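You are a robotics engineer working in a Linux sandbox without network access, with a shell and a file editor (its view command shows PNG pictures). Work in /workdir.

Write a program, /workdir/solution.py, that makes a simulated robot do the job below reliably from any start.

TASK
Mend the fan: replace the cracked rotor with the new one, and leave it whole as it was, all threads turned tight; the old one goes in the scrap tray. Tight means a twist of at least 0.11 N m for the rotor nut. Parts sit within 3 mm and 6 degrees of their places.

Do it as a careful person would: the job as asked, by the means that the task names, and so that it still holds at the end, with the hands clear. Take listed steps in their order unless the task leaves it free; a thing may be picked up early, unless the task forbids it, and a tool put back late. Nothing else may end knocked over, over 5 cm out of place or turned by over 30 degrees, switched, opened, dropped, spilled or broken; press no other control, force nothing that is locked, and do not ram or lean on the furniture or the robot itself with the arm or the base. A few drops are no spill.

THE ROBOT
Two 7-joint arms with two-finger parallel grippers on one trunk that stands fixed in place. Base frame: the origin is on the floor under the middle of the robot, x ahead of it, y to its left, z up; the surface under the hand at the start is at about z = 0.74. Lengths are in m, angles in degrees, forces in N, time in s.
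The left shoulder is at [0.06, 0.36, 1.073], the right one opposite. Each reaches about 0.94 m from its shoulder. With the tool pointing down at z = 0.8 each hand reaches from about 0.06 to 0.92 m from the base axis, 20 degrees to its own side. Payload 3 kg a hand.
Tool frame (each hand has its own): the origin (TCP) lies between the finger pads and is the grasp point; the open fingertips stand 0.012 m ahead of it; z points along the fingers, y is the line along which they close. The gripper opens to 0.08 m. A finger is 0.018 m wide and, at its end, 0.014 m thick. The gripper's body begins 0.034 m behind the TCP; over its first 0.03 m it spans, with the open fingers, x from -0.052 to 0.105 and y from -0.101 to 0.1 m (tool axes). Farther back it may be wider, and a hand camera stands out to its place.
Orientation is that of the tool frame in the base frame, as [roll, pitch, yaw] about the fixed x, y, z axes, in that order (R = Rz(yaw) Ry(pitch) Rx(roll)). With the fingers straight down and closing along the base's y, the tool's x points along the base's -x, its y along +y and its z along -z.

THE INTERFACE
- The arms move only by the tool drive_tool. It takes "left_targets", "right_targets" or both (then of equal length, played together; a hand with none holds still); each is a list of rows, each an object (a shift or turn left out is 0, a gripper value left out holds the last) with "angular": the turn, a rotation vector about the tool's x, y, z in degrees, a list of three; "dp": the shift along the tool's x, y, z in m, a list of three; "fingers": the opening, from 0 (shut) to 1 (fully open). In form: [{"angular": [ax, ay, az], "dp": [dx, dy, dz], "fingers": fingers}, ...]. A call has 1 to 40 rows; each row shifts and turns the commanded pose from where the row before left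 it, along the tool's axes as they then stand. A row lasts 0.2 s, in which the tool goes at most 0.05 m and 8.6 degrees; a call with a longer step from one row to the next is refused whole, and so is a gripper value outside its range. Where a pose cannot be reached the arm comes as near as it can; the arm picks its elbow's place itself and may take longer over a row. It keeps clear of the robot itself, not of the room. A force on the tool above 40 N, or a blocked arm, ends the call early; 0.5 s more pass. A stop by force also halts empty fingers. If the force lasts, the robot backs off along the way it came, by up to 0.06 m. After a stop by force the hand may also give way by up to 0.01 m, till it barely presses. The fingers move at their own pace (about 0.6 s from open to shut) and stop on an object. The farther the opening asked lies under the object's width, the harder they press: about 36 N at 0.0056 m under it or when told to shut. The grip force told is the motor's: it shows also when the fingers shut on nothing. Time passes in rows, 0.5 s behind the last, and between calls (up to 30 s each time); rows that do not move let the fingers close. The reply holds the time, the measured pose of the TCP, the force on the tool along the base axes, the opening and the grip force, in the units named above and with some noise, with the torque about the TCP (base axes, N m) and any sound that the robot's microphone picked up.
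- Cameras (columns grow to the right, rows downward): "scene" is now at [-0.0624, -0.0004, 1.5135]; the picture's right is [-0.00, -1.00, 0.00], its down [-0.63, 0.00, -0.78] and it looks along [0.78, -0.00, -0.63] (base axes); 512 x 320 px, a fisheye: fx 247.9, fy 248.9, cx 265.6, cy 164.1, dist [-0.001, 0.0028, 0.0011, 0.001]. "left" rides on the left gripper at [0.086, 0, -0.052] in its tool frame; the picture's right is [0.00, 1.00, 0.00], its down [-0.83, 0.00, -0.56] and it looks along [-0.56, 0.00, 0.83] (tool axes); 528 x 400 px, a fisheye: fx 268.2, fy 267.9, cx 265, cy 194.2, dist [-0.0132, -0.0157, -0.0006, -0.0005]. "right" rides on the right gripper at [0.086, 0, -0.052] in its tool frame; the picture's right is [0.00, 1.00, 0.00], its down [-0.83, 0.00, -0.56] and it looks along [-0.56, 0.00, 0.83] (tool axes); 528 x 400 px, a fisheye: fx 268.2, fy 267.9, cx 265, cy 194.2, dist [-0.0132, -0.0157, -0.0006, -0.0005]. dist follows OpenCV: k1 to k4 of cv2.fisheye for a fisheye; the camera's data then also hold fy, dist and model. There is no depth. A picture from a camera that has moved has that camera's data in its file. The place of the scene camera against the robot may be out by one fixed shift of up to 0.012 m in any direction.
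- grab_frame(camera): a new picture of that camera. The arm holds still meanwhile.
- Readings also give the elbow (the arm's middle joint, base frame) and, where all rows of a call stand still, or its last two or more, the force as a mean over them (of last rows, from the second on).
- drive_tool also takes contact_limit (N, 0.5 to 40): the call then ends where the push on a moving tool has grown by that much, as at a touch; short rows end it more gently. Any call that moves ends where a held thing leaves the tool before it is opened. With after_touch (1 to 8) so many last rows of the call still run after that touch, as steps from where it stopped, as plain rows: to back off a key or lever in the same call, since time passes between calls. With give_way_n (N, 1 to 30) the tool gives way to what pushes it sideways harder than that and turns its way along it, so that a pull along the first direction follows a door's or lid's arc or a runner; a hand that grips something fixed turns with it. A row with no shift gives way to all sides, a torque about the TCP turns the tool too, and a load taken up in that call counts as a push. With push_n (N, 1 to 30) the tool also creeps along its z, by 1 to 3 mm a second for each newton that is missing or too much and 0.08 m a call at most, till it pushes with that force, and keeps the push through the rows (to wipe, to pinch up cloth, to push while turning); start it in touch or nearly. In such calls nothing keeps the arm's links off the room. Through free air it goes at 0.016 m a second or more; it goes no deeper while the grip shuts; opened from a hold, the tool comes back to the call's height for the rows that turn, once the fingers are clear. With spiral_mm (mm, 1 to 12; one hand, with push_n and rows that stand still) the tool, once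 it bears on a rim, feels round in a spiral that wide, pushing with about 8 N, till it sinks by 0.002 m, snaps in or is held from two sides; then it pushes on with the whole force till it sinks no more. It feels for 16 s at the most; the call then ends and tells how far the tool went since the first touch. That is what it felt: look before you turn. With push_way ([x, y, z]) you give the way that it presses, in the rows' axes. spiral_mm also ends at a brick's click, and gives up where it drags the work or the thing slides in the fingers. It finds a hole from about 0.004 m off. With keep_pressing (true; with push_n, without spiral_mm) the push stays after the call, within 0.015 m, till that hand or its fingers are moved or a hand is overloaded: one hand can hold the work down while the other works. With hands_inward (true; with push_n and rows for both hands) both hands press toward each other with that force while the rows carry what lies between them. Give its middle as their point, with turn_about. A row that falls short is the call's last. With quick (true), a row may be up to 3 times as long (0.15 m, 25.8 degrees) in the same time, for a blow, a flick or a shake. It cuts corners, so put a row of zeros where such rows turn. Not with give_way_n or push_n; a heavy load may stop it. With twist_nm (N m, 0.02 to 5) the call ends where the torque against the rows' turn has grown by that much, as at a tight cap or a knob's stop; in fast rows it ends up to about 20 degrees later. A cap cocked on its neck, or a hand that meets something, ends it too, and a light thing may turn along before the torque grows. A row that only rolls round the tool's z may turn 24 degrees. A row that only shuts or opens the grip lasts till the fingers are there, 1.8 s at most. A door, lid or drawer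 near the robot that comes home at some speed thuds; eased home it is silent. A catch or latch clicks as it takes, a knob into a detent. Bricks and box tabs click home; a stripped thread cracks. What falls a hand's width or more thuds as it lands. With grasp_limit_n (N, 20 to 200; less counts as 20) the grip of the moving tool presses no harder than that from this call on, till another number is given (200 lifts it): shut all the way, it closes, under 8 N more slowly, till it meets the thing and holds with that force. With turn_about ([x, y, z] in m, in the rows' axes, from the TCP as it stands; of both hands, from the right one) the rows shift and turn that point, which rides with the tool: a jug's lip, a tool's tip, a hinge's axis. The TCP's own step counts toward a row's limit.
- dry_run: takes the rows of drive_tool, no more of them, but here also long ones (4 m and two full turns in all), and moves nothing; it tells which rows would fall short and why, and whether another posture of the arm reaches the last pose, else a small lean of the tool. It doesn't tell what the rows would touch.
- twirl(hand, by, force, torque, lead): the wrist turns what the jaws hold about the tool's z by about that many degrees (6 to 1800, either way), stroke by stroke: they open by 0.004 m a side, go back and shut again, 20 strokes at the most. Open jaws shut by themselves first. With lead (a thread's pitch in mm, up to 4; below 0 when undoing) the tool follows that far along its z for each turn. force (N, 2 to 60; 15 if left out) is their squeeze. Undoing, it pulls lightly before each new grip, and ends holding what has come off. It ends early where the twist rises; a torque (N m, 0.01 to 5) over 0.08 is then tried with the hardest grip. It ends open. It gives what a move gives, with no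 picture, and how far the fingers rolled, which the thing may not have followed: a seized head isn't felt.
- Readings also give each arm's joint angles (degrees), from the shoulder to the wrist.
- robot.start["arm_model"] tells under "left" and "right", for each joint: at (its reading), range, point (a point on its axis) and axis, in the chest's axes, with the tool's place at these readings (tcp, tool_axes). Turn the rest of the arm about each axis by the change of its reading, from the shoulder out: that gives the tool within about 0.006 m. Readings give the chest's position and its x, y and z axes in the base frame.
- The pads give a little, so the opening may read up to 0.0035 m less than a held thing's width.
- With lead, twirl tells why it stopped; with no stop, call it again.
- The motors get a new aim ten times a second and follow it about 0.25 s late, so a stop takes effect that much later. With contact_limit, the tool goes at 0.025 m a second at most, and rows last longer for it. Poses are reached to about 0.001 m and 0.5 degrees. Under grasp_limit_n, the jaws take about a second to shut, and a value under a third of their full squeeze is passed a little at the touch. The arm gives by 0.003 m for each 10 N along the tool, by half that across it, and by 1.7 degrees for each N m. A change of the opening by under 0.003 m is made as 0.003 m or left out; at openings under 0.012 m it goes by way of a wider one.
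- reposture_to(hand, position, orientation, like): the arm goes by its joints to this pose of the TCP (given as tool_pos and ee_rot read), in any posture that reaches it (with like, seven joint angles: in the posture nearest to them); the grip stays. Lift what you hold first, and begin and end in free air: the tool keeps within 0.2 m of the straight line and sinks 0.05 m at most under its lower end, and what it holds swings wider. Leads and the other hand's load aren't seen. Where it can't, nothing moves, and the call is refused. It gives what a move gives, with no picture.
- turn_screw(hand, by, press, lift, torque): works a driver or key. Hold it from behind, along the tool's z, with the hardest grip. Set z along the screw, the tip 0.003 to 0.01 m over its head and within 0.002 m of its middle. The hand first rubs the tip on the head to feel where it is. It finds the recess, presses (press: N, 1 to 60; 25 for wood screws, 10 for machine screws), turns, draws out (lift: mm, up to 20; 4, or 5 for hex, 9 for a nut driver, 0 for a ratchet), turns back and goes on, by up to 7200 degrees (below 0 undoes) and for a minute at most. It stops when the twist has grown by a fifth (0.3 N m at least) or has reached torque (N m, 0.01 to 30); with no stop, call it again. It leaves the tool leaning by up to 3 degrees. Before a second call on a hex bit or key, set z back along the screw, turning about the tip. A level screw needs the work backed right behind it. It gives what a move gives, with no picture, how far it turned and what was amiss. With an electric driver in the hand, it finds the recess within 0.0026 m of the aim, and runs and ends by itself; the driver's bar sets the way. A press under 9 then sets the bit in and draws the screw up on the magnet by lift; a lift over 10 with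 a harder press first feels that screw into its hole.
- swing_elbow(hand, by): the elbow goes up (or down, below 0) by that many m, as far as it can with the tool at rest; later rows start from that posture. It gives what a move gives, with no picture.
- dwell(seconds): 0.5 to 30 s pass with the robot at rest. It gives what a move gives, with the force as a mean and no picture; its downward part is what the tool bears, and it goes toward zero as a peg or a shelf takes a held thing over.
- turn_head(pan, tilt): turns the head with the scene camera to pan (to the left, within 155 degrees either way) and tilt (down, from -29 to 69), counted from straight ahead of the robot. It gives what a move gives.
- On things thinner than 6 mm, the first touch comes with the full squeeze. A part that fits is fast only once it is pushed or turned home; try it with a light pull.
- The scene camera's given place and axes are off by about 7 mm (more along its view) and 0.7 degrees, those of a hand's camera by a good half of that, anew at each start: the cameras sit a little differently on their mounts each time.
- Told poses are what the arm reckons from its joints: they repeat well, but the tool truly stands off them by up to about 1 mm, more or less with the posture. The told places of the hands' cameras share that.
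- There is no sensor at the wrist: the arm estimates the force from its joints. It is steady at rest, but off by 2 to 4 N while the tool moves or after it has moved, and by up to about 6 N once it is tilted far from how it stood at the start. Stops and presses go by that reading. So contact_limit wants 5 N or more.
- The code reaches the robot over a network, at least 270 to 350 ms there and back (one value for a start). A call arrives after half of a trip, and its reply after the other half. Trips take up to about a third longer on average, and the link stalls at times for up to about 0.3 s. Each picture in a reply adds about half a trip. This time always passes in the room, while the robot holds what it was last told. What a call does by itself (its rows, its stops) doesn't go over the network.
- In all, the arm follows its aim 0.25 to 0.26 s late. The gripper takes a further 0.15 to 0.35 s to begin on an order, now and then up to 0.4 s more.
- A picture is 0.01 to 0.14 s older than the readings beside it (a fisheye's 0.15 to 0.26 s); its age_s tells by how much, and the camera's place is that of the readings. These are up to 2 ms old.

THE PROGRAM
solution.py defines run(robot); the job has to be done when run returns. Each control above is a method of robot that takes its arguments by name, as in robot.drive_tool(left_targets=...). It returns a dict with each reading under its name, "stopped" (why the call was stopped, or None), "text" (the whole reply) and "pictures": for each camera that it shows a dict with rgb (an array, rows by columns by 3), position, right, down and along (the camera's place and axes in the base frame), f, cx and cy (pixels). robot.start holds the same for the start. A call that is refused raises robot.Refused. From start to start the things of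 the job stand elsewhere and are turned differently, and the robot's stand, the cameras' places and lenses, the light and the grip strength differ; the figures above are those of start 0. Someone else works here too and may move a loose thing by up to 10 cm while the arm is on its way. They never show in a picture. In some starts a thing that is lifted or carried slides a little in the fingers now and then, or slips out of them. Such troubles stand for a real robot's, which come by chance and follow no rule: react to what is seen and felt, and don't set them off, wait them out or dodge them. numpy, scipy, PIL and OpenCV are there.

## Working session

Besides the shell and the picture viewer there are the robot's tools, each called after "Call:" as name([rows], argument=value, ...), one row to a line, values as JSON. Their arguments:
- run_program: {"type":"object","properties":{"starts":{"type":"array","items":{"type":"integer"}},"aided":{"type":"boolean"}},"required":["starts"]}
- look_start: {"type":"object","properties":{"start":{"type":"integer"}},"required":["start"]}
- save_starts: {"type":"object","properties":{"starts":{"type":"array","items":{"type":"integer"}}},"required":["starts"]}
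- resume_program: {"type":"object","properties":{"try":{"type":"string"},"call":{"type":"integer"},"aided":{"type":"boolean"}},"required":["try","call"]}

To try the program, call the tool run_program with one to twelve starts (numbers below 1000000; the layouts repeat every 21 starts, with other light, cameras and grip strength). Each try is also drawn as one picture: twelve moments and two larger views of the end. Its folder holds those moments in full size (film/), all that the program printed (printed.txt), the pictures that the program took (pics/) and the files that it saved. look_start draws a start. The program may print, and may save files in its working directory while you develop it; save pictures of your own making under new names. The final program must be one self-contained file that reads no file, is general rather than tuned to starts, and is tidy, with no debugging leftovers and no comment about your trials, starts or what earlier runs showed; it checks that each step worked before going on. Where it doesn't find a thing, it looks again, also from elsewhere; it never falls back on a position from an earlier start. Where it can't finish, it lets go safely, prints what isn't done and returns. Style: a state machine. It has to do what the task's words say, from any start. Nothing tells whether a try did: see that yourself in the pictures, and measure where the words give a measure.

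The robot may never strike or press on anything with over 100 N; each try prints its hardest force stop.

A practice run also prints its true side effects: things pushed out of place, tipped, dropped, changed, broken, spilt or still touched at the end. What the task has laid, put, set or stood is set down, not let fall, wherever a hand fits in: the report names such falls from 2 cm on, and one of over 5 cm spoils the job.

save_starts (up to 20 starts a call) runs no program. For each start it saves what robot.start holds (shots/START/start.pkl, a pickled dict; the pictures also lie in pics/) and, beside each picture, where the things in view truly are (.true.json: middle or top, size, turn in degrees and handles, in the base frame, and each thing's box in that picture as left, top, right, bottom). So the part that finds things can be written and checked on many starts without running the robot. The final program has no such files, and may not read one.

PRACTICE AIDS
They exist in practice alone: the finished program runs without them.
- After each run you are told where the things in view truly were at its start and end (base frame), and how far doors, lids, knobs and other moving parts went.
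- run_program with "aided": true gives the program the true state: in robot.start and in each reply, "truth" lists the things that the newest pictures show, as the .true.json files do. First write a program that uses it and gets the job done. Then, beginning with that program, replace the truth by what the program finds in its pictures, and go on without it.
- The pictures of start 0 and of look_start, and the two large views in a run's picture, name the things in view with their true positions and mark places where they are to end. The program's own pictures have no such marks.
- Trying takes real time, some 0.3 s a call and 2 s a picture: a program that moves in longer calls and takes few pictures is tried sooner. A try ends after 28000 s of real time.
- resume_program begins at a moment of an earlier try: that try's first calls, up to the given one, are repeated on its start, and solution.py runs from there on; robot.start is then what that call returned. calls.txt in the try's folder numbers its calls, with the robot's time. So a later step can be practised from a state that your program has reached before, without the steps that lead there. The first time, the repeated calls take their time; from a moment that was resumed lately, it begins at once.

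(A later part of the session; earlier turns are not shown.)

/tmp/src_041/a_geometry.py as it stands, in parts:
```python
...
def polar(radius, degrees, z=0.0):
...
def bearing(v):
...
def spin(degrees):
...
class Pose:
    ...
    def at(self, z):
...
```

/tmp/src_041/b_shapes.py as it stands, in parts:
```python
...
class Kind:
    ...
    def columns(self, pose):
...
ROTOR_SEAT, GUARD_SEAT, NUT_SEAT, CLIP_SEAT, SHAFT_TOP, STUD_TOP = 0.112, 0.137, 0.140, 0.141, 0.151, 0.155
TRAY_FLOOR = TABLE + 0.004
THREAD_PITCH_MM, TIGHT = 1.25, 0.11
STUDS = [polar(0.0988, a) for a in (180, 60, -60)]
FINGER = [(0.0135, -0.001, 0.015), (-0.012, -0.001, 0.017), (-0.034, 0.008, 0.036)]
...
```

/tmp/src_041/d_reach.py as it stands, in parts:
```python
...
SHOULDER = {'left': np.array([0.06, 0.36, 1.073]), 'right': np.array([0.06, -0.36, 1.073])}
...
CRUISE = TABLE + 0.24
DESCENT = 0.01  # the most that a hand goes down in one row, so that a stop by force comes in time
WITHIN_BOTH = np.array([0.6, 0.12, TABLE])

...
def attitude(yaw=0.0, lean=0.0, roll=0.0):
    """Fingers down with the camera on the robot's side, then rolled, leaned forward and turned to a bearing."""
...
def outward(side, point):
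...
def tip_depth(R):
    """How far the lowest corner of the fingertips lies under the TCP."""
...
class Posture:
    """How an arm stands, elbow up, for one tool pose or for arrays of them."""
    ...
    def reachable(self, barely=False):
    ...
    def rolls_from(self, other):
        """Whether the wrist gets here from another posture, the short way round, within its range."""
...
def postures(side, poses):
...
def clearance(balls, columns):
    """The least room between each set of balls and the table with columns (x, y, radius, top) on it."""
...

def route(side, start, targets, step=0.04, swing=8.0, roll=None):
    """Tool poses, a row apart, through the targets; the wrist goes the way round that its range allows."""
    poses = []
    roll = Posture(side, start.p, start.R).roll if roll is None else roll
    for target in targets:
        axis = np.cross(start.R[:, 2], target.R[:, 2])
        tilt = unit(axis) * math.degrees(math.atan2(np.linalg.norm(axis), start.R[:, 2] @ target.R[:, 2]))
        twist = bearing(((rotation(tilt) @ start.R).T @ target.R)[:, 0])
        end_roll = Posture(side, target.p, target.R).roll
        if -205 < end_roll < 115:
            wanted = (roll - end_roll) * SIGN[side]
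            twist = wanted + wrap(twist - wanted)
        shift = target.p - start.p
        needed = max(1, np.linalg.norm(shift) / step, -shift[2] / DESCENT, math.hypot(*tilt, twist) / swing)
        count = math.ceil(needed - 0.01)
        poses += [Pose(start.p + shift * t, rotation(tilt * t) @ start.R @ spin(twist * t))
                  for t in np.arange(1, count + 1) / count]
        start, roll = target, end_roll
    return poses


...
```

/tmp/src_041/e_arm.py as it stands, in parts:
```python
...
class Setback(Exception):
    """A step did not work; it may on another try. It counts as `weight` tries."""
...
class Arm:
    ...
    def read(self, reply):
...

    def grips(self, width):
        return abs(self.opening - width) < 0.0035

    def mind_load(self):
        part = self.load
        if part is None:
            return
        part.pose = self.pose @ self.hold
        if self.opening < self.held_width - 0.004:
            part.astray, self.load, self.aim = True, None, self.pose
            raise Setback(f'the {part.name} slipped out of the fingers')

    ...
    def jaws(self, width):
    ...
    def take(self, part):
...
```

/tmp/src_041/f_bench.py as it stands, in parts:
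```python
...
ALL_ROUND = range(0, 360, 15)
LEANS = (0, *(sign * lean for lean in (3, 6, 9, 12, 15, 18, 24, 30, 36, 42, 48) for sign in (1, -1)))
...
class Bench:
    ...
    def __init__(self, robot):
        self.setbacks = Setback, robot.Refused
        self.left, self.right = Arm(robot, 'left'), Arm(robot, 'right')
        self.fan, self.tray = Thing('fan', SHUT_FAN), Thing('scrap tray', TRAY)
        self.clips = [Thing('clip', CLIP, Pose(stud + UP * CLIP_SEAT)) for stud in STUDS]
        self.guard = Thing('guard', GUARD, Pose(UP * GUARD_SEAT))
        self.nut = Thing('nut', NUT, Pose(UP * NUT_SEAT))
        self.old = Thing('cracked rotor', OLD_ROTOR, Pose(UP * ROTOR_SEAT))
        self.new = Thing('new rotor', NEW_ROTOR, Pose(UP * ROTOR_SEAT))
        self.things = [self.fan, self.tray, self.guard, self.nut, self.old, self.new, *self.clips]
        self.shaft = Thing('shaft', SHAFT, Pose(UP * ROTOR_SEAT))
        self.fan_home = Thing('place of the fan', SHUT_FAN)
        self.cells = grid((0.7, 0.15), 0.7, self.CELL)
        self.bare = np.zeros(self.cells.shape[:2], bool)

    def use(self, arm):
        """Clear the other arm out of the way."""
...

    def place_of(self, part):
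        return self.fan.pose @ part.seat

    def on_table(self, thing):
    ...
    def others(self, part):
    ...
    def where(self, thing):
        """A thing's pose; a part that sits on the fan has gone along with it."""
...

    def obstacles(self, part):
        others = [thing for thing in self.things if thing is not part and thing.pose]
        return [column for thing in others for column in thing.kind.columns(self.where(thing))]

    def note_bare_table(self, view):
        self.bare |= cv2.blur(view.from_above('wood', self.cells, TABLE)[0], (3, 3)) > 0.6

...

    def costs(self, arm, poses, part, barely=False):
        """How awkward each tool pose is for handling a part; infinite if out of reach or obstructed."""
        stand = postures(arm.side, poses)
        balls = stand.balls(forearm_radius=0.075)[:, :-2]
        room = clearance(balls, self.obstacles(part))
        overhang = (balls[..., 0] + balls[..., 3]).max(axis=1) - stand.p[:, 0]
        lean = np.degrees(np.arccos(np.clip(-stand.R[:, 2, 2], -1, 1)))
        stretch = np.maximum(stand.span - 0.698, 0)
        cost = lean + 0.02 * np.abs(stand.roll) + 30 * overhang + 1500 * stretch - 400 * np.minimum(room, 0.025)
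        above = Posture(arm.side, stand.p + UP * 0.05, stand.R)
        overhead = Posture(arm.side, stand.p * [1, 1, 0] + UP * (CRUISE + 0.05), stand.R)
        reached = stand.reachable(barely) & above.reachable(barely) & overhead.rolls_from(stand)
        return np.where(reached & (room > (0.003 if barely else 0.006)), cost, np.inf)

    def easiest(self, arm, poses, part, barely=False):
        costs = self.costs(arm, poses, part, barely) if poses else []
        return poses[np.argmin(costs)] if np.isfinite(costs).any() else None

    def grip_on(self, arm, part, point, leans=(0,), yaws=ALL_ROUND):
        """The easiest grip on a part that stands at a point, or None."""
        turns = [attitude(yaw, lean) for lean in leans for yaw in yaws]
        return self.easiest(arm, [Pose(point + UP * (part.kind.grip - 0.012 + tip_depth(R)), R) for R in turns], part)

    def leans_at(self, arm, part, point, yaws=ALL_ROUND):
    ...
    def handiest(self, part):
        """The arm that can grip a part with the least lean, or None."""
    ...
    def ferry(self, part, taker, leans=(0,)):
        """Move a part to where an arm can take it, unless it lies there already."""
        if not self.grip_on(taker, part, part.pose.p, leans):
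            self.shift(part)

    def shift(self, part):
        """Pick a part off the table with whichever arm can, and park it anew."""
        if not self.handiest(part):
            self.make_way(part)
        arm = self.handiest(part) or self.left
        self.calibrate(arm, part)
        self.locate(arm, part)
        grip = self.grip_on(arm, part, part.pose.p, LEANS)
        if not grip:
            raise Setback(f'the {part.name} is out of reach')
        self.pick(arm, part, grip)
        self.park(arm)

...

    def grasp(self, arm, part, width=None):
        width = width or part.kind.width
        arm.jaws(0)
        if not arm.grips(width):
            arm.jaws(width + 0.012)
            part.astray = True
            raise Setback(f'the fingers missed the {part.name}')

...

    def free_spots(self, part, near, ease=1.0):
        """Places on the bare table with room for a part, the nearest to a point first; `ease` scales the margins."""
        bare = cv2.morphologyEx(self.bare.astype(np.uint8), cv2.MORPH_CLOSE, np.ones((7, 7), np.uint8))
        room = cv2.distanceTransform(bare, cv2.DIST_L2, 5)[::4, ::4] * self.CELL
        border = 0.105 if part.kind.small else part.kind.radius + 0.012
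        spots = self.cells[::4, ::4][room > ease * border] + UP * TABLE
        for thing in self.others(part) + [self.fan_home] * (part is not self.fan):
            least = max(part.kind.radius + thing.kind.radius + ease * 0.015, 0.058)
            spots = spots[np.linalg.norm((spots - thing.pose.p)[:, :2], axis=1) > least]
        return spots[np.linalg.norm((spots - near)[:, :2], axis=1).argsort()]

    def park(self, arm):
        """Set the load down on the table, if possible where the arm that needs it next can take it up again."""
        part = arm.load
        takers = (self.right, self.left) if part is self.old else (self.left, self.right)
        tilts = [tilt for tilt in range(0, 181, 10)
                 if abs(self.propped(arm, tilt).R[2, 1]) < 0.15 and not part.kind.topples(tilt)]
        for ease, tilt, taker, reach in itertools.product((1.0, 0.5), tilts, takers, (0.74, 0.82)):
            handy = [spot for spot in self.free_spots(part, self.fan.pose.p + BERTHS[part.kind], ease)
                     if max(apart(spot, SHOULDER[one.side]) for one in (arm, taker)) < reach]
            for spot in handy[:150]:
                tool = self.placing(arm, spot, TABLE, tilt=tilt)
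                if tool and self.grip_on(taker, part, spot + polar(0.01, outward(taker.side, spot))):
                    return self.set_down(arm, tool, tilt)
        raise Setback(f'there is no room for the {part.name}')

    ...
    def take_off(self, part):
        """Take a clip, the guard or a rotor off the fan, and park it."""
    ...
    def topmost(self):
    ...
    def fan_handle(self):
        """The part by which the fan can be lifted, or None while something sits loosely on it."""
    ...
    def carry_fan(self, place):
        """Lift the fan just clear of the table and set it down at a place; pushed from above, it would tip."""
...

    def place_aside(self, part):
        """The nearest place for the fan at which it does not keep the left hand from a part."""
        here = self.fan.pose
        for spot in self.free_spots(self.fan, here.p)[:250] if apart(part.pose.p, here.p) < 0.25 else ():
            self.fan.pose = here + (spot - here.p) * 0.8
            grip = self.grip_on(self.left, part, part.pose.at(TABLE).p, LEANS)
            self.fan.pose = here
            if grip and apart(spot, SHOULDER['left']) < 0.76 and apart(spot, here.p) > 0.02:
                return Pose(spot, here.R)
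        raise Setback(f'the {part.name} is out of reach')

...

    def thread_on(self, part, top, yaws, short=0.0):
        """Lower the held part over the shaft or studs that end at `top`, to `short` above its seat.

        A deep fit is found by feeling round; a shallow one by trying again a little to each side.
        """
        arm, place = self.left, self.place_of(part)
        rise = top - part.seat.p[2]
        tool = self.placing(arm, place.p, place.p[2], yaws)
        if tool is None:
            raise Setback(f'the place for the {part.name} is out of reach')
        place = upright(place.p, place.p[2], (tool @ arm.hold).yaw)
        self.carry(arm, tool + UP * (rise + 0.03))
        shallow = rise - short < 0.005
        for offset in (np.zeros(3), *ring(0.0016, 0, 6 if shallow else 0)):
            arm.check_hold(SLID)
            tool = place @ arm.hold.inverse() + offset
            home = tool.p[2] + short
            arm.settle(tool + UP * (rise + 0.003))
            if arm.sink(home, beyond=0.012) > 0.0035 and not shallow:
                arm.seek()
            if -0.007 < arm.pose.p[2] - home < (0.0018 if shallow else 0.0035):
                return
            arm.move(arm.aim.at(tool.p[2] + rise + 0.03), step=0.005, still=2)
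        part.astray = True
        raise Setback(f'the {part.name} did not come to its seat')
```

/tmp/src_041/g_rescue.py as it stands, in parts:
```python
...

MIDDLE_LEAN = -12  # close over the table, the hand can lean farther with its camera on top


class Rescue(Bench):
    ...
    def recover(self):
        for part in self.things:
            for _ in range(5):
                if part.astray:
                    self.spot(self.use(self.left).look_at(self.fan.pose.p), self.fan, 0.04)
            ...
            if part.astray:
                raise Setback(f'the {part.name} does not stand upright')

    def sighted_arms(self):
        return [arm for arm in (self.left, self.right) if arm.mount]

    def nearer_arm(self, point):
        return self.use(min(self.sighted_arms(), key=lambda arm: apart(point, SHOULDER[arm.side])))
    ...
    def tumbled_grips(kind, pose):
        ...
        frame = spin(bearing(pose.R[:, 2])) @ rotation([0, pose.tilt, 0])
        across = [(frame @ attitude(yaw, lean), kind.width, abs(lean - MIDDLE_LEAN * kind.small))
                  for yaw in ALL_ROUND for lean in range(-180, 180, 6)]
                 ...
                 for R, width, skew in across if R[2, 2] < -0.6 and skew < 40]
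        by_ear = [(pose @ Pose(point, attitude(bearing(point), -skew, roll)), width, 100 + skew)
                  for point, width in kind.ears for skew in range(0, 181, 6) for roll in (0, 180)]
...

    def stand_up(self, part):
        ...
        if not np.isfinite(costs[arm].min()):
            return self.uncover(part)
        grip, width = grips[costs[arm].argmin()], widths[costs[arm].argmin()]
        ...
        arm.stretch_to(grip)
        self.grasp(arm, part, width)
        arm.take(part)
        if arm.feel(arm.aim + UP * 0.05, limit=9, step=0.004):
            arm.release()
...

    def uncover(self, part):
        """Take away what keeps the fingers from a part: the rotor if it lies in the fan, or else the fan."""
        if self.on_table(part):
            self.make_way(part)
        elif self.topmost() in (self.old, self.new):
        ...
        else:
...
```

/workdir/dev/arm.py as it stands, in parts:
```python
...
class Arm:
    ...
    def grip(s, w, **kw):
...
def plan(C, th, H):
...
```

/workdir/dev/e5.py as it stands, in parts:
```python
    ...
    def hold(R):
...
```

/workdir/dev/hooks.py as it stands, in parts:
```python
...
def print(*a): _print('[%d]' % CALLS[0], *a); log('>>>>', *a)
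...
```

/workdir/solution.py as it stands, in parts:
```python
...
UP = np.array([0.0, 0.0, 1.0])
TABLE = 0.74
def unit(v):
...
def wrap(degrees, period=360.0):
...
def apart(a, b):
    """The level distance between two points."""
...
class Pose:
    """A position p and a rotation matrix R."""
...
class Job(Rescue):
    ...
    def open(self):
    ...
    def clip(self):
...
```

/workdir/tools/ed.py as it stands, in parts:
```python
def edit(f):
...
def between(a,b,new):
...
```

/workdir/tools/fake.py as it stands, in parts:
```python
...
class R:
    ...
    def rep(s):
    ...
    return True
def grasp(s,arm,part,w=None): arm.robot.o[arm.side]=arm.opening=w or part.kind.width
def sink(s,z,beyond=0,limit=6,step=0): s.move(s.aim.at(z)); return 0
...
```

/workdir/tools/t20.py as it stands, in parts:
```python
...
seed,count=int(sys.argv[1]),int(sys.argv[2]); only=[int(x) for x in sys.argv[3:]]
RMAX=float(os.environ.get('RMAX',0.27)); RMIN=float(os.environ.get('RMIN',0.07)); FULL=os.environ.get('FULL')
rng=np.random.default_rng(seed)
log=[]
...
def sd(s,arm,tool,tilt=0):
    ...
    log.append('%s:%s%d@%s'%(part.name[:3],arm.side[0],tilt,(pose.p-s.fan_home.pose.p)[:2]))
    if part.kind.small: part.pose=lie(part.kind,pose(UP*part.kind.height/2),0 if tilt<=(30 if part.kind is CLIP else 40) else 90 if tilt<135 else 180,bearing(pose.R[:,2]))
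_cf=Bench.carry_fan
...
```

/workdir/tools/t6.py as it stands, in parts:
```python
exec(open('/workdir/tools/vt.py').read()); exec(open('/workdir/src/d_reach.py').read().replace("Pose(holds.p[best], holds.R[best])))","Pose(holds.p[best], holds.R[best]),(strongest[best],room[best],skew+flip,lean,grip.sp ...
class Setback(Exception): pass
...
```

View /workdir/view/a.png

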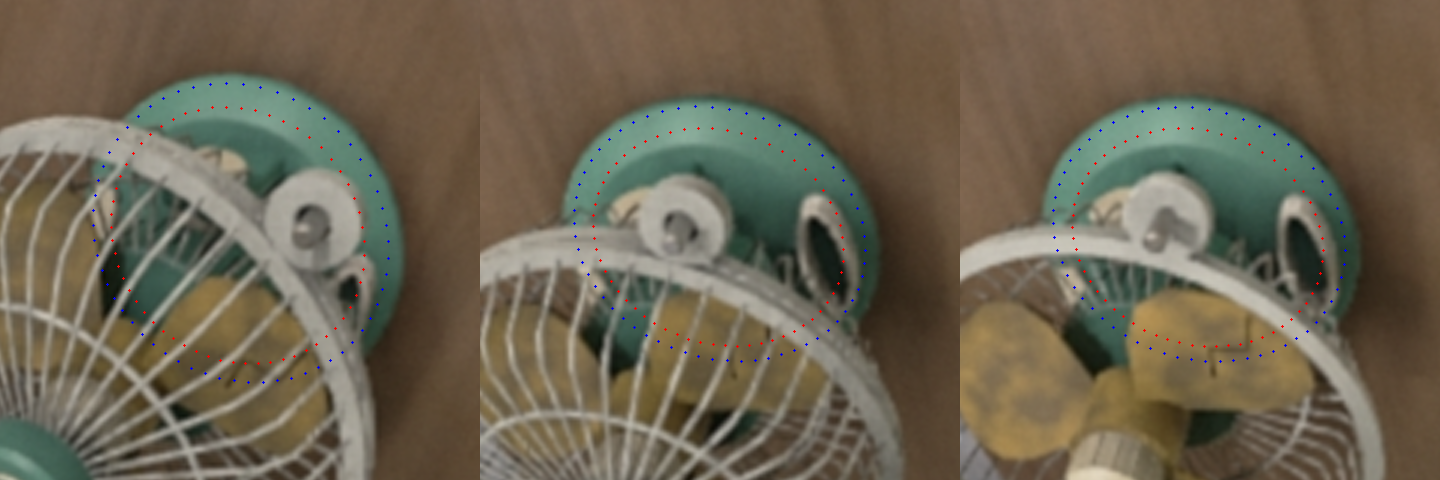

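```bash
cd /workdir; python3 - <<'E'
exec(open('tools/ed.py').read())
edit('src/b_shapes.py')
rep('''TRAY_FLOOR = TABLE + 0.004
''','''TRAY_FLOOR = TABLE + 0.004
FAN_FOOT = 0.078
''')
edit('src/d_reach.py')
rep('''def route(side, start''','''def room_at(spots, kind, balls):
    """The least room between the balls and a thing that stands on the table at each of the spots."""
    level = np.maximum(cdist(spots[:, :2], balls[:, :2]) - kind.radius, 0)
    return (np.hypot(level, np.maximum(balls[:, 2] - TABLE - kind.height, 0)) - balls[:, 3]).min(axis=1, initial=1.0)


def fan_track(start, end):
    """Balls that cover the foot of the fan on its way from one place to another."""
    backward = np.arange(0, apart(start, end) - 0.015, 0.015)
    return np.array([(*end + unit(start - end) * distance, FAN_FOOT) for distance in backward]).reshape(-1, 4)


def awkwardness(side, poses, columns, barely=False):
    """How awkward each tool pose is for handling a part among columns; infinite if out of reach or obstructed."""
    stand = postures(side, poses)
    balls = stand.balls(ROOMY)[:, :-2]
    room = clearance(balls, columns)
    overhang = (balls[..., 0] + balls[..., 3]).max(axis=1) - stand.p[:, 0]
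    lean = np.degrees(np.arccos(np.clip(-stand.R[:, 2, 2], -1, 1)))
    stretch = np.maximum(stand.span - 0.698, 0)
    cost = lean + 0.02 * np.abs(stand.roll) + 30 * overhang + 1500 * stretch - 400 * np.minimum(room, 0.025)
    above = Posture(side, stand.p + UP * 0.05, stand.R)
    overhead = Posture(side, stand.p * [1, 1, 0] + UP * (CRUISE + 0.05), stand.R)
    reached = stand.reachable(barely) & above.reachable(barely) & overhead.rolls_from(stand)
    return np.where(reached & (room > (0.003 if barely else 0.006)), cost, np.inf)


def upright_grips(kind, point, leans, yaws):
    """Tool poses that grip a thing standing at a point."""
    turns = [attitude(yaw, lean) for lean in leans for yaw in yaws]
    return [Pose(point + UP * (kind.grip - 0.012 + tip_depth(R)), R) for R in turns]


def route(side, start''')
rep('''WITHIN_BOTH =''','''ROOMY = 0.075  # a radius for the forearm that allows for another place of the elbow
WITHIN_BOTH =''')
edit('src/e_arm.py')
rep('''    def grips(self, width):
        return abs(self.opening - width) < 0.0035
''','''    def grips(self, width, play=0.0):
        return width - play - 0.0035 < self.opening < width + 0.0035
''')
rep('self.opening < self.held_width - 0.004','self.opening < 0.6 * self.held_width')
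edit('src/f_bench.py')
rep('''        self.bare = np.zeros(self.cells.shape[:2], bool)
''','''        self.bare = np.zeros(self.cells.shape[:2], bool)
        self.lane = np.empty((0, 4))  # balls that cover the room that is being kept clear
''')
rep('''    def place_of(self, part):''','''    def sighted_arms(self):
        return [arm for arm in (self.left, self.right) if arm.mount]

    def place_of(self, part):''')
between('    def obstacles(self, part):','    def note_bare_table','''    def columns(self, things):
        return [column for thing in things for column in thing.kind.columns(self.where(thing))]

    def obstacles(self, part):
        return self.columns(thing for thing in self.things if thing is not part and thing.pose)

    def in_the_way(self, balls):
        return {thing for thing in self.others(self.fan) if room_at(thing.pose.p[None], thing.kind, balls)[0] < 0.006}

''')
between('    def costs(self, arm, poses','    def easiest','''    def costs(self, arm, poses, part, barely=False):
        return awkwardness(arm.side, poses, self.obstacles(part), barely)

''')
rep('''        turns = [attitude(yaw, lean) for lean in leans for yaw in yaws]
        return self.easiest(arm, [Pose(point + UP * (part.kind.grip - 0.012 + tip_depth(R)), R) for R in turns], part)
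''','''        return self.easiest(arm, upright_grips(part.kind, point, leans, yaws), part)
''')
between('''        if not self.grip_on(taker, part, part.pose.p, leans):''','''        arm = self.handiest(part) or self.left
        self.calibrate''','''        if not self.grip_on(taker, part, part.pose.p, leans):
            self.get_out(part)

    def get_out(self, part):
        """Park a part anew, first moving what keeps the hands from it."""
        if not self.handiest(part):
            self.make_way(part, upright_grips(part.kind, part.pose.p, LEANS, ALL_ROUND))
        self.shift(part)
        if len(self.lane):
            self.put_fan_back()

    def shift(self, part):
        """Pick a part off the table with whichever arm can, and park it anew."""
''')
rep('''    def grasp(self, arm, part, width=None):''','''    def grasp(self, arm, part, width=None, play=0.0):''')
rep('''        if not arm.grips(width):
            arm.jaws(width + 0.012)''','''        if not arm.grips(width, play):
            arm.jaws(width + 0.012)''')
rep('stand.balls(forearm_radius=0.075)','stand.balls(ROOMY)')
between('    def free_spots(self','        for thing in self.others(part) + [self.fan_home]','''    def bare_spots(self, border):
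        bare = cv2.morphologyEx(self.bare.astype(np.uint8), cv2.MORPH_CLOSE, np.ones((7, 7), np.uint8))
        room = cv2.distanceTransform(bare, cv2.DIST_L2, 5)[::4, ::4] * self.CELL
        return self.cells[::4, ::4][room > border] + UP * TABLE

    def free_spots(self, part, near, ease=1.0):
        """Places on the bare table with room for a part, the nearest to a point first; `ease` scales the margins."""
        spots = self.bare_spots(ease * (0.105 if part.kind.small else part.kind.radius + 0.012))
        spots = spots[room_at(spots, part.kind, self.lane) > 0.015]
''')
between('    def place_aside(self, part):','    def thread_on','''    def plan_way(self, part, grips):
        """The least to be moved for a hand to get to one of the grips: a place for the fan, and room to be cleared."""
        here = self.fan.pose.p
        fixed = {thing for thing in self.others(self.fan) if thing.astray or not (thing.seat and self.handiest(thing))}
        stands = np.vstack([postures(arm.side, grips).balls(ROOMY)
                            [np.isfinite(awkwardness(arm.side, grips, self.columns(fixed - {part}), part.astray))]
                            for arm in self.sighted_arms()])
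        stands = stands[::1 + len(stands) // 100]
        crowds = [self.in_the_way(stand) - fixed for stand in stands]
        fan = np.add(self.columns([self.fan, *filter(self.on_fan, self.things)]), (0, 0, 0.012, 0.006))
        plans = []
        for spot in (here, *self.bare_spots(self.fan.kind.radius)):
            track = fan_track(here, spot)
            met = self.in_the_way(track)
            if apart(spot, here) < 0.3 and (spot is here or apart(spot, SHOULDER['left']) < 0.77) and not met & fixed:
                plans += [(len(met | crowds[i]) + 0.1 * len(track), spot, np.vstack([track, stands[i]]))
                          for i in np.flatnonzero(clearance(stands - (*spot - here, 0), fan) > 0.003)]
        if not plans:
            raise Setback(f'the {part.name} is out of reach')
        _, spot, lane = min(plans, key=lambda plan: plan[0])
        return Pose(spot, self.fan.pose.R), lane

    def clear_lane(self, lane, but=None):
        self.lane = lane
        for thing in self.things:
            if thing in self.in_the_way(lane) and thing.seat and not thing.astray and thing is not but:
                self.shift(thing)

    def make_way(self, part, grips):
        """Move other parts, and the fan if need be, out of the way to one of the grips on a part."""
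        place, self.lane = self.plan_way(part, grips)
        top = self.topmost()
        while apart(place.p, self.fan.pose.p) > 0.015 and not self.fan_handle():
            self.take_off(self.topmost())
            place, self.lane = self.plan_way(part, grips)
        self.clear_lane(self.lane, but=part)
        if apart(place.p, self.fan.pose.p) > 0.015:
            self.carry_fan(place)
        if top is not self.topmost():
            raise Setback(f'loose parts had to come off, to move the fan away from the {part.name}')

    def put_fan_back(self):
        home, now = self.fan_home.pose, self.fan.pose
        if home and self.fan_handle() and (apart(home.p, now.p) > 0.02 or abs(wrap(home.yaw - now.yaw)) > 12):
            self.clear_lane(fan_track(now.p, home.p))
            self.carry_fan(home)
        self.lane = self.lane[:0]

    def clear_round_fan(self):
        """Put the fan back in its place, and take away what lies too close to it."""
        self.put_fan_back()
        for part in filter(self.on_table, (self.guard, self.old, *self.clips)):
            if apart(part.pose.p, self.fan.pose.p) < part.kind.radius + self.fan.kind.radius + 0.005:
                self.get_out(part)

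''')
edit('src/g_rescue.py')
rep('''                raise Setback(f'the {part.name} does not stand upright')

    def sighted_arms(self):
        return [arm for arm in (self.left, self.right) if arm.mount]
''','''                raise Setback(f'the {part.name} does not stand upright')
        if len(self.lane):
            self.put_fan_back()
''')
rep('return self.uncover(part)','return self.uncover(part, grips)')
rep('''    def uncover(self, part):
        """Take away what keeps the fingers from a part: the rotor if it lies in the fan, or else the fan."""
        if self.on_table(part):
            self.make_way(part)''','''    def uncover(self, part, grips):
        """Take away what keeps the fingers from a part: what stands near it, or the rotor if it lies in the fan."""
        if self.on_table(part):
            self.make_way(part, grips)''')
E
cat tools/ed.py; sed -i 's/def grasp(s,arm,part,w=None)/def grasp(s,arm,part,w=None,play=0)/' tools/fake.py; sed -i "s/'RMIN',0.07/'RMIN',0.09/" tools/t20.py; tools/build.sh; grep -n "def note_bare_table\|def easiest\|def thread_on" solution.py; export OMP_NUM_THREADS=1 OPENBLAS_NUM_THREADS=1; (timeout 500 python3 tools/t20.py 1 50 > /tmp/m1 2>&1 & timeout 500 python3 tools/t20.py 2 50 >/tmp/m2 2>&1; wait); cat /tmp/m1 /tmp/m2 | grep -v ^OK | cut -c1-260
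```

```text
def edit(f):
    global s,fn
    fn='/workdir/'+f; s=open(fn).read()
def save(): open(fn,'w').write(s)
def rep(a,b):
    global s
    assert s.count(a)==1,(s.count(a),a)
    s=s.replace(a,b); save()
def between(a,b,new):
    global s
    i=s.index(a); j=s.index(b,i) if b else len(s)
    s=s[:i]+new+s[j:]; save()
1787 solution.py
1022:    def note_bare_table(self, view):
1078:    def easiest(self, arm, poses, part, barely=False):
1380:    def thread_on(self, part, top, yaws, short=0.0):
BAD 7 13 c2 [ 0.18 -0.05] r 0.89 b -157 t  90 the clip is out of reach cpu 1
BAD 19 1 C0 [ 0.15 -0.14] r 0.94 b   81 t  90 the clip is out of reach cpu 1
BAD 23 1 C0 [0.15 0.09] r 0.86 b  122 t  90 the clip is out of reach cpu 1
BAD 38 1 c2 [0.19 0.15] r 0.90 b  110 t 180 the clip is out of reach cpu 1
BAD 47 2 c0 [ 0.03 -0.13] r 0.79 b -144 t  90 cli:r90@[-0.03 -0.15] cli:r90@[-0.03 -0.15] cli:r90@[-0.03 -0.15] cli:r90@[-0.03 -0.15] cli:r90@[-0.03 -0.15] the clip does not stand u cli:r90@[-0.03 -0.15] cli:r90@[-0.03 -0.15] cli:r90@[-0.03 -0.15] cli:r90@[-0.
45 of 50
BAD 6 2 c0 [-0.09  0.08] r 0.58 b   64 t  90 cli:r90@[-0.03 -0.15] cli:r90@[-0.03 -0.15] cli:r90@[-0.03 -0.15] cli:r90@[-0.03 -0.15] cli:r90@[-0.03 -0.15] the clip does not stand u cli:r90@[-0.03 -0.15] cli:r90@[-0.03 -0.15] cli:r90@[-0.03 -0.15] cli:r90@[-0.0
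BAD 7 5 C0 [0.16 0.02] r 0.82 b   33 t  90 gua:l0@[-0.07  0.29] FAN@[-0.09 -0.07] loose parts had to come o cli:l90@[-0.01  0.41] cli:l90@[-0.01  0.41] cli:l90@[-0.01  0.41] cli:l90@[-0.01  0.41] cli:l90@[-0.01  0.41] the clip does not stand u cli:l90@[-0.01  
BAD 11 2 c2 [ 0.18 -0.16] r 0.93 b  170 t   0 the clip is out of reach cpu 1
BAD 12 5 C0 [ 0.19 -0.13] r 0.89 b -109 t   0 the clip is out of reach cpu 1
BAD 25 0 c0 [ 0.15 -0.13] r 0.87 b  -19 t  90 the clip is out of reach cpu 1
BAD 26 2 n [ 0.19 -0.13] r 0.93 b  170 t  90 the nut is out of reach cpu 1
BAD 28 0 C0 [0.12 0.04] r 0.79 b  -75 t  90 gua:l0@[-0.07  0.28] FAN@[-0.09  0.  ] loose parts had to come o cli:l90@[0.01 0.44] cli:l90@[0.01 0.44] cli:l90@[0.01 0.44] cli:l90@[0.01 0.44] cli:l90@[0.01 0.44] the clip does not stand u cli:l90@[0.01 0.44] cli:l
BAD 32 1 C0 [ 0.1  -0.02] r 0.85 b   31 t  90 gua:l0@[-0.08  0.27] FAN@[-0.08 -0.15] loose parts had to come o cli:l90@[-0.04  0.41] cli:l90@[-0.04  0.41] cli:l90@[-0.04  0.41] cli:l90@[-0.04  0.41] cli:l90@[-0.04  0.41] the clip does not stand u cli:l90@[-0.0
BAD 41 11 N [ 0.11 -0.14] r 0.88 b -111 t  90 the nut is out of reach cpu 1
BAD 49 2 c2 [ 0.16 -0.08] r 0.88 b   57 t  90 the clip is out of reach cpu 1
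40 of 50
```

```bash
cd /workdir; export OMP_NUM_THREADS=1 OPENBLAS_NUM_THREADS=1; python3 - <<'E'
s=open('tools/t20.py').read()
s=s.replace("    if part.kind.small: part.pose=lie","    if only: print('  ',log[-1],'axis in tool',arm.hold.R[:,2].round(2),'tool z',tool.R[:,2].round(2),'b %d'%bearing(pose.R[:,2]),file=sys.stderr)\n    if only and len(log)>7: sys.exit()\n    if part.kind.small: part.pose=lie")
open('tools/t20.py','w').write(s)
E
python3 tools/t20.py 2 50 28 2>&1 | cut -c1-200;  python3 tools/t20.py 2 50 6 2>&1 | cut -c1-200; python3 tools/t20.py 2 50 32 2>&1 | cut -c1-200
```

```text
   gua:l0@[-0.07  0.28] axis in tool [ 0. -0. -1.] tool z [ 0. -0. -1.] b 180
   cli:l90@[0.01 0.44] axis in tool [ 0.99 -0.    0.1 ] tool z [-0.1  -0.03 -0.99] b -160
   cli:l90@[0.01 0.44] axis in tool [ 0.99 -0.   -0.1 ] tool z [ 0.1   0.03 -0.99] b -160
   cli:l90@[0.01 0.44] axis in tool [ 0.99  0.   -0.1 ] tool z [ 0.1   0.03 -0.99] b -160
   cli:l90@[0.01 0.44] axis in tool [ 0.99  0.   -0.1 ] tool z [ 0.1   0.03 -0.99] b -160
   cli:l90@[0.01 0.44] axis in tool [ 0.99  0.   -0.1 ] tool z [ 0.1   0.03 -0.99] b -160
   cli:r90@[-0.03 -0.15] axis in tool [-0.  1.  0.] tool z [ 0.    0.01 -1.  ] b 176
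   cli:r90@[-0.03 -0.15] axis in tool [-0.  1. -0.] tool z [ 0.    0.01 -1.  ] b 176
   cli:r90@[-0.03 -0.15] axis in tool [-0.  1. -0.] tool z [ 0.    0.01 -1.  ] b 176
   cli:r90@[-0.03 -0.15] axis in tool [ 0.  1. -0.] tool z [ 0.    0.01 -1.  ] b 176
   cli:r90@[-0.03 -0.15] axis in tool [ 0.  1. -0.] tool z [ 0.    0.01 -1.  ] b 176
   cli:r90@[-0.03 -0.15] axis in tool [ 0.  1. -0.] tool z [ 0.    0.01 -1.  ] b 176
   cli:r90@[-0.03 -0.15] axis in tool [ 0.  1. -0.] tool z [ 0.    0.01 -1.  ] b 176
   gua:l0@[-0.08  0.27] axis in tool [ 0. -0. -1.] tool z [-0. -0. -1.] b 180
   cli:l90@[-0.04  0.41] axis in tool [-0. -1.  0.] tool z [ 0.   -0.01 -1.  ] b -167
   cli:l90@[-0.04  0.41] axis in tool [ 0.99  0.   -0.1 ] tool z [ 0.1   0.02 -0.99] b -167
   cli:l90@[-0.04  0.41] axis in tool [ 0.99  0.   -0.1 ] tool z [ 0.1   0.02 -0.99] b -167
   cli:l90@[-0.04  0.41] axis in tool [ 0.99  0.   -0.1 ] tool z [ 0.1   0.02 -0.99] b -167
   cli:l90@[-0.04  0.41] axis in tool [ 0.99  0.   -0.1 ] tool z [ 0.1   0.02 -0.99] b -167
```

```bash
cd /workdir; grep -n "GRIPPED\b.*=\|SLID.*=\|STANDING.*=\|THREADED.*=" src/c_vision.py; python3 - <<'E'
exec(open('tools/ed.py').read())
edit('src/f_bench.py')
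rep('''                if tool and self.grip_on(taker, part, spot + polar(0.01, outward(taker.side, spot))):
''','''                if tool and self.can_take(taker, part, tool @ arm.hold):
''')
rep('''    def park(self, arm):''','''    def can_take(self, arm, part, pose):
        """Whether an arm could take a part up from a pose; one that is laid flat, with a good lean from its top."""
        slant = ([-30], [bearing(pose.R[:, 2])]) if part.kind.small and abs(pose.tilt - 90) < 5 else ()
        return self.grip_on(arm, part, pose.at(TABLE).p + polar(0.01, outward(arm.side, pose.p)), *slant)

    def park(self, arm):''')
rep('''            self.carry_fan(place)
        if top is not''','''            self.carry_fan(place)
        self.lane = fan_track(self.fan.pose.p, self.fan_home.pose.p)
        if top is not''')
edit('src/g_rescue.py')
between('''        across = [(frame''','''        by_ear =''','''        across = [(frame @ attitude(yaw, lean), abs(lean - MIDDLE_LEAN * kind.small))
                  for yaw in ALL_ROUND for lean in range(-180, 180, 6)]
        if kind.small:
            askew = [(attitude(bearing(pose.R[:, 2]) + turn, lean), 200 + 4 * abs(wrap(turn, 90)))
                     for turn in ALL_ROUND for lean in LEANS if turn % 180 and abs(pose.tilt - 90) < 20]
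            middle, hull = pose(UP * 0.0095), pose(kind.hull)
            floor = max(TABLE, hull[:, 2].min())
            return [(Pose(middle, R).at(floor + lift + tip_depth(R)), np.ptp(hull @ R[:, 1]) - PADS, skew + 2000 * lift)
                    for R, skew in across + askew if R[2, 2] < -0.6 and abs(R[2, 1]) < 0.1
                    for lift in np.linspace(0.002, kind.radius - 0.002, 3)]
        grips = [(Pose(pose(UP * (kind.grip - 0.012 + tip_depth(frame.T @ R))), R), kind.width, skew)
                 for R, skew in across if R[2, 2] < -0.6 and skew < 40]
''')
rep('''        self.grasp(arm, part, width)
        arm.take(part)
''','''        self.grasp(arm, part, width, play=0.009 * part.kind.small)
        if part.kind.small and abs(part.pose.tilt - 90) < 20:
            squared = wrap(bearing(grip.R[:, 1]) - bearing(part.pose.R[:, 2]), 90)
            part.pose = Pose(grip.p, spin(squared)) @ (part.pose + -grip.p)
        arm.take(part)
''')
rep('''camera on top
''','''camera on top
PADS = 0.001  # how much the finger pads give
''')
E
tools/build.sh; export OMP_NUM_THREADS=1 OPENBLAS_NUM_THREADS=1; (timeout 550 python3 tools/t20.py 1 90 > /tmp/m1 2>&1 & timeout 550 python3 tools/t20.py 2 90 >/tmp/m2 2>&1; wait); cat /tmp/m1 /tmp/m2 | grep -v ^OK | cut -c1-200
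```

```text
143:STANDING = np.array([0.01, 0.01, 0, 0, 0, 10])
145:GRIPPED = np.array([0.003, 0.0005, 0.0002, 0.3, 0.3, 4])
146:SLID = np.array([0.0004, 0.0004, 0.003, 1, 1.5, 4])
147:THREADED = np.array([0.0003, 0.0003, 0.004, 0, 0, 0])
1798 solution.py
BAD 7 13 c2 [ 0.18 -0.05] r 0.89 b -157 t  90 the clip is out of reach cpu 1
BAD 19 1 C0 [ 0.15 -0.14] r 0.94 b   81 t  90 the clip is out of reach cpu 1
BAD 38 1 c2 [0.19 0.15] r 0.90 b  110 t 180 the clip is out of reach cpu 1
BAD 50 1 c0 [ 0.11 -0.07] r 0.87 b  -13 t   0 the clip is out of reach cpu 1
BAD 80 15 c2 [ 0.15 -0.11] r 0.89 b  -53 t  90 the clip is out of reach cpu 1
BAD 82 2 n [ 0.2  -0.08] r 0.91 b  -30 t  90 the nut is out of reach cpu 2
84 of 90
BAD 11 2 c2 [ 0.18 -0.16] r 0.93 b  170 t   0 the clip is out of reach cpu 1
BAD 12 5 C0 [ 0.19 -0.13] r 0.89 b -109 t   0 the clip is out of reach cpu 1
BAD 25 0 c0 [ 0.15 -0.13] r 0.87 b  -19 t  90 the clip is out of reach cpu 1
BAD 26 2 n [ 0.19 -0.13] r 0.93 b  170 t  90 the nut is out of reach cpu 2
BAD 41 11 N [ 0.11 -0.14] r 0.88 b -111 t  90 the nut is out of reach cpu 2
BAD 49 2 c2 [ 0.16 -0.08] r 0.88 b   57 t  90 the clip is out of reach cpu 1
BAD 59 11 c0 [ 0.16 -0.06] r 0.90 b   75 t  90 the clip is out of reach cpu 1
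83 of 90
```

```bash
cd /workdir; export OMP_NUM_THREADS=1 OPENBLAS_NUM_THREADS=1; (FULL=1 RMAX=0.18 timeout 560 python3 tools/t20.py 3 36 > /tmp/m1 2>&1 & RMIN=0.25 RMAX=0.62 timeout 560 python3 tools/t20.py 4 110 >/tmp/m2 2>&1; wait); cat /tmp/m1 | sed 's/unreachable.*\]//' | cut -c1-330;  grep -v ^OK /tmp/m2| cut -c1-200
```

```text
OK  2 0 c0 [0.12 0.01] r 0.80 b  -24 t  90 cli:l0@[0.05 0.44] cli:l0@[0.03 0.5 ] gua:l0@[-0.07  0.28] FAN@[-0.09  0.  ] loose parts had to come o cli:l100@[-0.01  0.44] cli:l90@[-0.03 -0.28] cli:l30@[-0.01  0.44] FAN@[0. 0.] nut:l0@[0.07 0.32] cra:r0@[ 0.09 -0.4 ] cpu 25 dry 20 dry 26    
OK  7 0 C0 [-0.05 -0.17] r 0.71 b   46 t  90 cli:r90@[-0.07 -0.14] cli:l20@[0.05 0.44] cpu 5    
OK  14 0 C0 [-0.05 -0.17] r 0.71 b  126 t  90 cli:r90@[-0.09 -0.14] cli:l20@[0.05 0.44] cpu 5    
OK  23 2 c2 [ 0.12 -0.1 ] r 0.85 b  -43 t  90 gua:l0@[-0.07  0.29] FAN@[-0.05  0.03] loose parts had to come o cli:r90@[-0.01 -0.19] cli:l30@[-0.01  0.49] FAN@[0. 0.] nut:l0@[0.07 0.31] cra:r0@[ 0.09 -0.4 ] cpu 8    
OK  29 2 C0 [ 0.1  -0.08] r 0.82 b   74 t  90 gua:l0@[-0.07  0.29] FAN@[-0.03  0.05] loose parts had to come o cli:r90@[-0.07 -0.15] cli:l30@[-0.01  0.51] FAN@[0. 0.] cpu 10    
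OK  33 2 C0 [ 0.09 -0.05] r 0.80 b   60 t   0 gua:l0@[-0.07  0.29] FAN@[-0.01  0.07] loose parts had to come o FAN@[0. 0.] FAN@[-0.01  0.07] cli:r0@[-0.09 -0.11] FAN@[0. 0.] cpu 5    
36 of 36
BAD 3 0 n [ 0.27 -0.32] r 1.06 b -118 t 180 the nut is out of reach cpu 2
BAD 6 15 C0 [0.17 0.22] r 0.88 b  -46 t  90 the clip is out of reach cpu 1
BAD 12 5 c2 [0.17 0.59] r 0.93 b  120 t 180 the clip is out of reach cpu 1
BAD 13 1 c0 [0.21 0.55] r 0.95 b  -62 t 180 the clip is out of reach cpu 1
BAD 14 15 C0 [ 0.25 -0.27] r 1.05 b  -78 t  90 the clip is out of reach cpu 1
BAD 17 4 n [0.21 0.39] r 0.91 b  111 t  90 the nut is out of reach cpu 2
BAD 23 5 C0 [ 0.29 -0.52] r 1.16 b -167 t  90 the clip is out of reach cpu 1
BAD 24 0 c2 [0.25 0.32] r 0.91 b   16 t 180 the clip is out of reach cpu 1
BAD 25 2 c2 [ 0.19 -0.18] r 0.95 b  -17 t   0 the clip is out of reach cpu 1
BAD 27 5 c2 [ 0.26 -0.5 ] r 1.12 b   92 t 180 the clip is out of reach cpu 1
BAD 38 5 C0 [ 0.24 -0.55] r 1.14 b  -94 t 180 the clip is out of reach cpu 1
BAD 43 2 C0 [ 0.19 -0.18] r 0.94 b  -64 t  90 the clip is out of reach cpu 1
BAD 50 5 c2 [ 0.25 -0.38] r 1.05 b -151 t 180 the clip is out of reach cpu 1
BAD 59 11 c2 [0.24 0.4 ] r 0.96 b  -11 t  90 the clip is out of reach cpu 1
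BAD 67 0 c2 [0.29 0.34] r 0.95 b   -6 t 180 the clip is out of reach cpu 1
BAD 69 2 c0 [0.27 0.45] r 0.94 b  128 t  90 the clip is out of reach cpu 1
BAD 70 5 N [0.23 0.28] r 0.89 b   67 t  90 the nut is out of reach cpu 2
BAD 75 4 N [ 0.21 -0.26] r 0.94 b -119 t  90 the nut is out of reach cpu 2
BAD 88 2 c2 [ 0.29 -0.52] r 1.22 b  125 t  90 the clip is out of reach cpu 1
BAD 90 13 N [0.17 0.35] r 0.90 b  -56 t  90 the nut is out of reach cpu 2
BAD 91 2 c2 [ 0.3  -0.39] r 1.15 b  110 t   0 the clip is out of reach cpu 1
BAD 92 0 n [0.13 0.59] r 0.87 b  103 t   0 the nut is out of reach cpu 2
BAD 95 5 C0 [ 0.21 -0.31] r 0.98 b  -85 t  90 the clip is out of reach cpu 1
BAD 106 2 C0 [0.25 0.33] r 0.91 b   98 t  90 the clip is out of reach cpu 1
BAD 109 2 c2 [0.2  0.46] r 0.88 b -117 t  90 the clip is out of reach cpu 1
85 of 110
```

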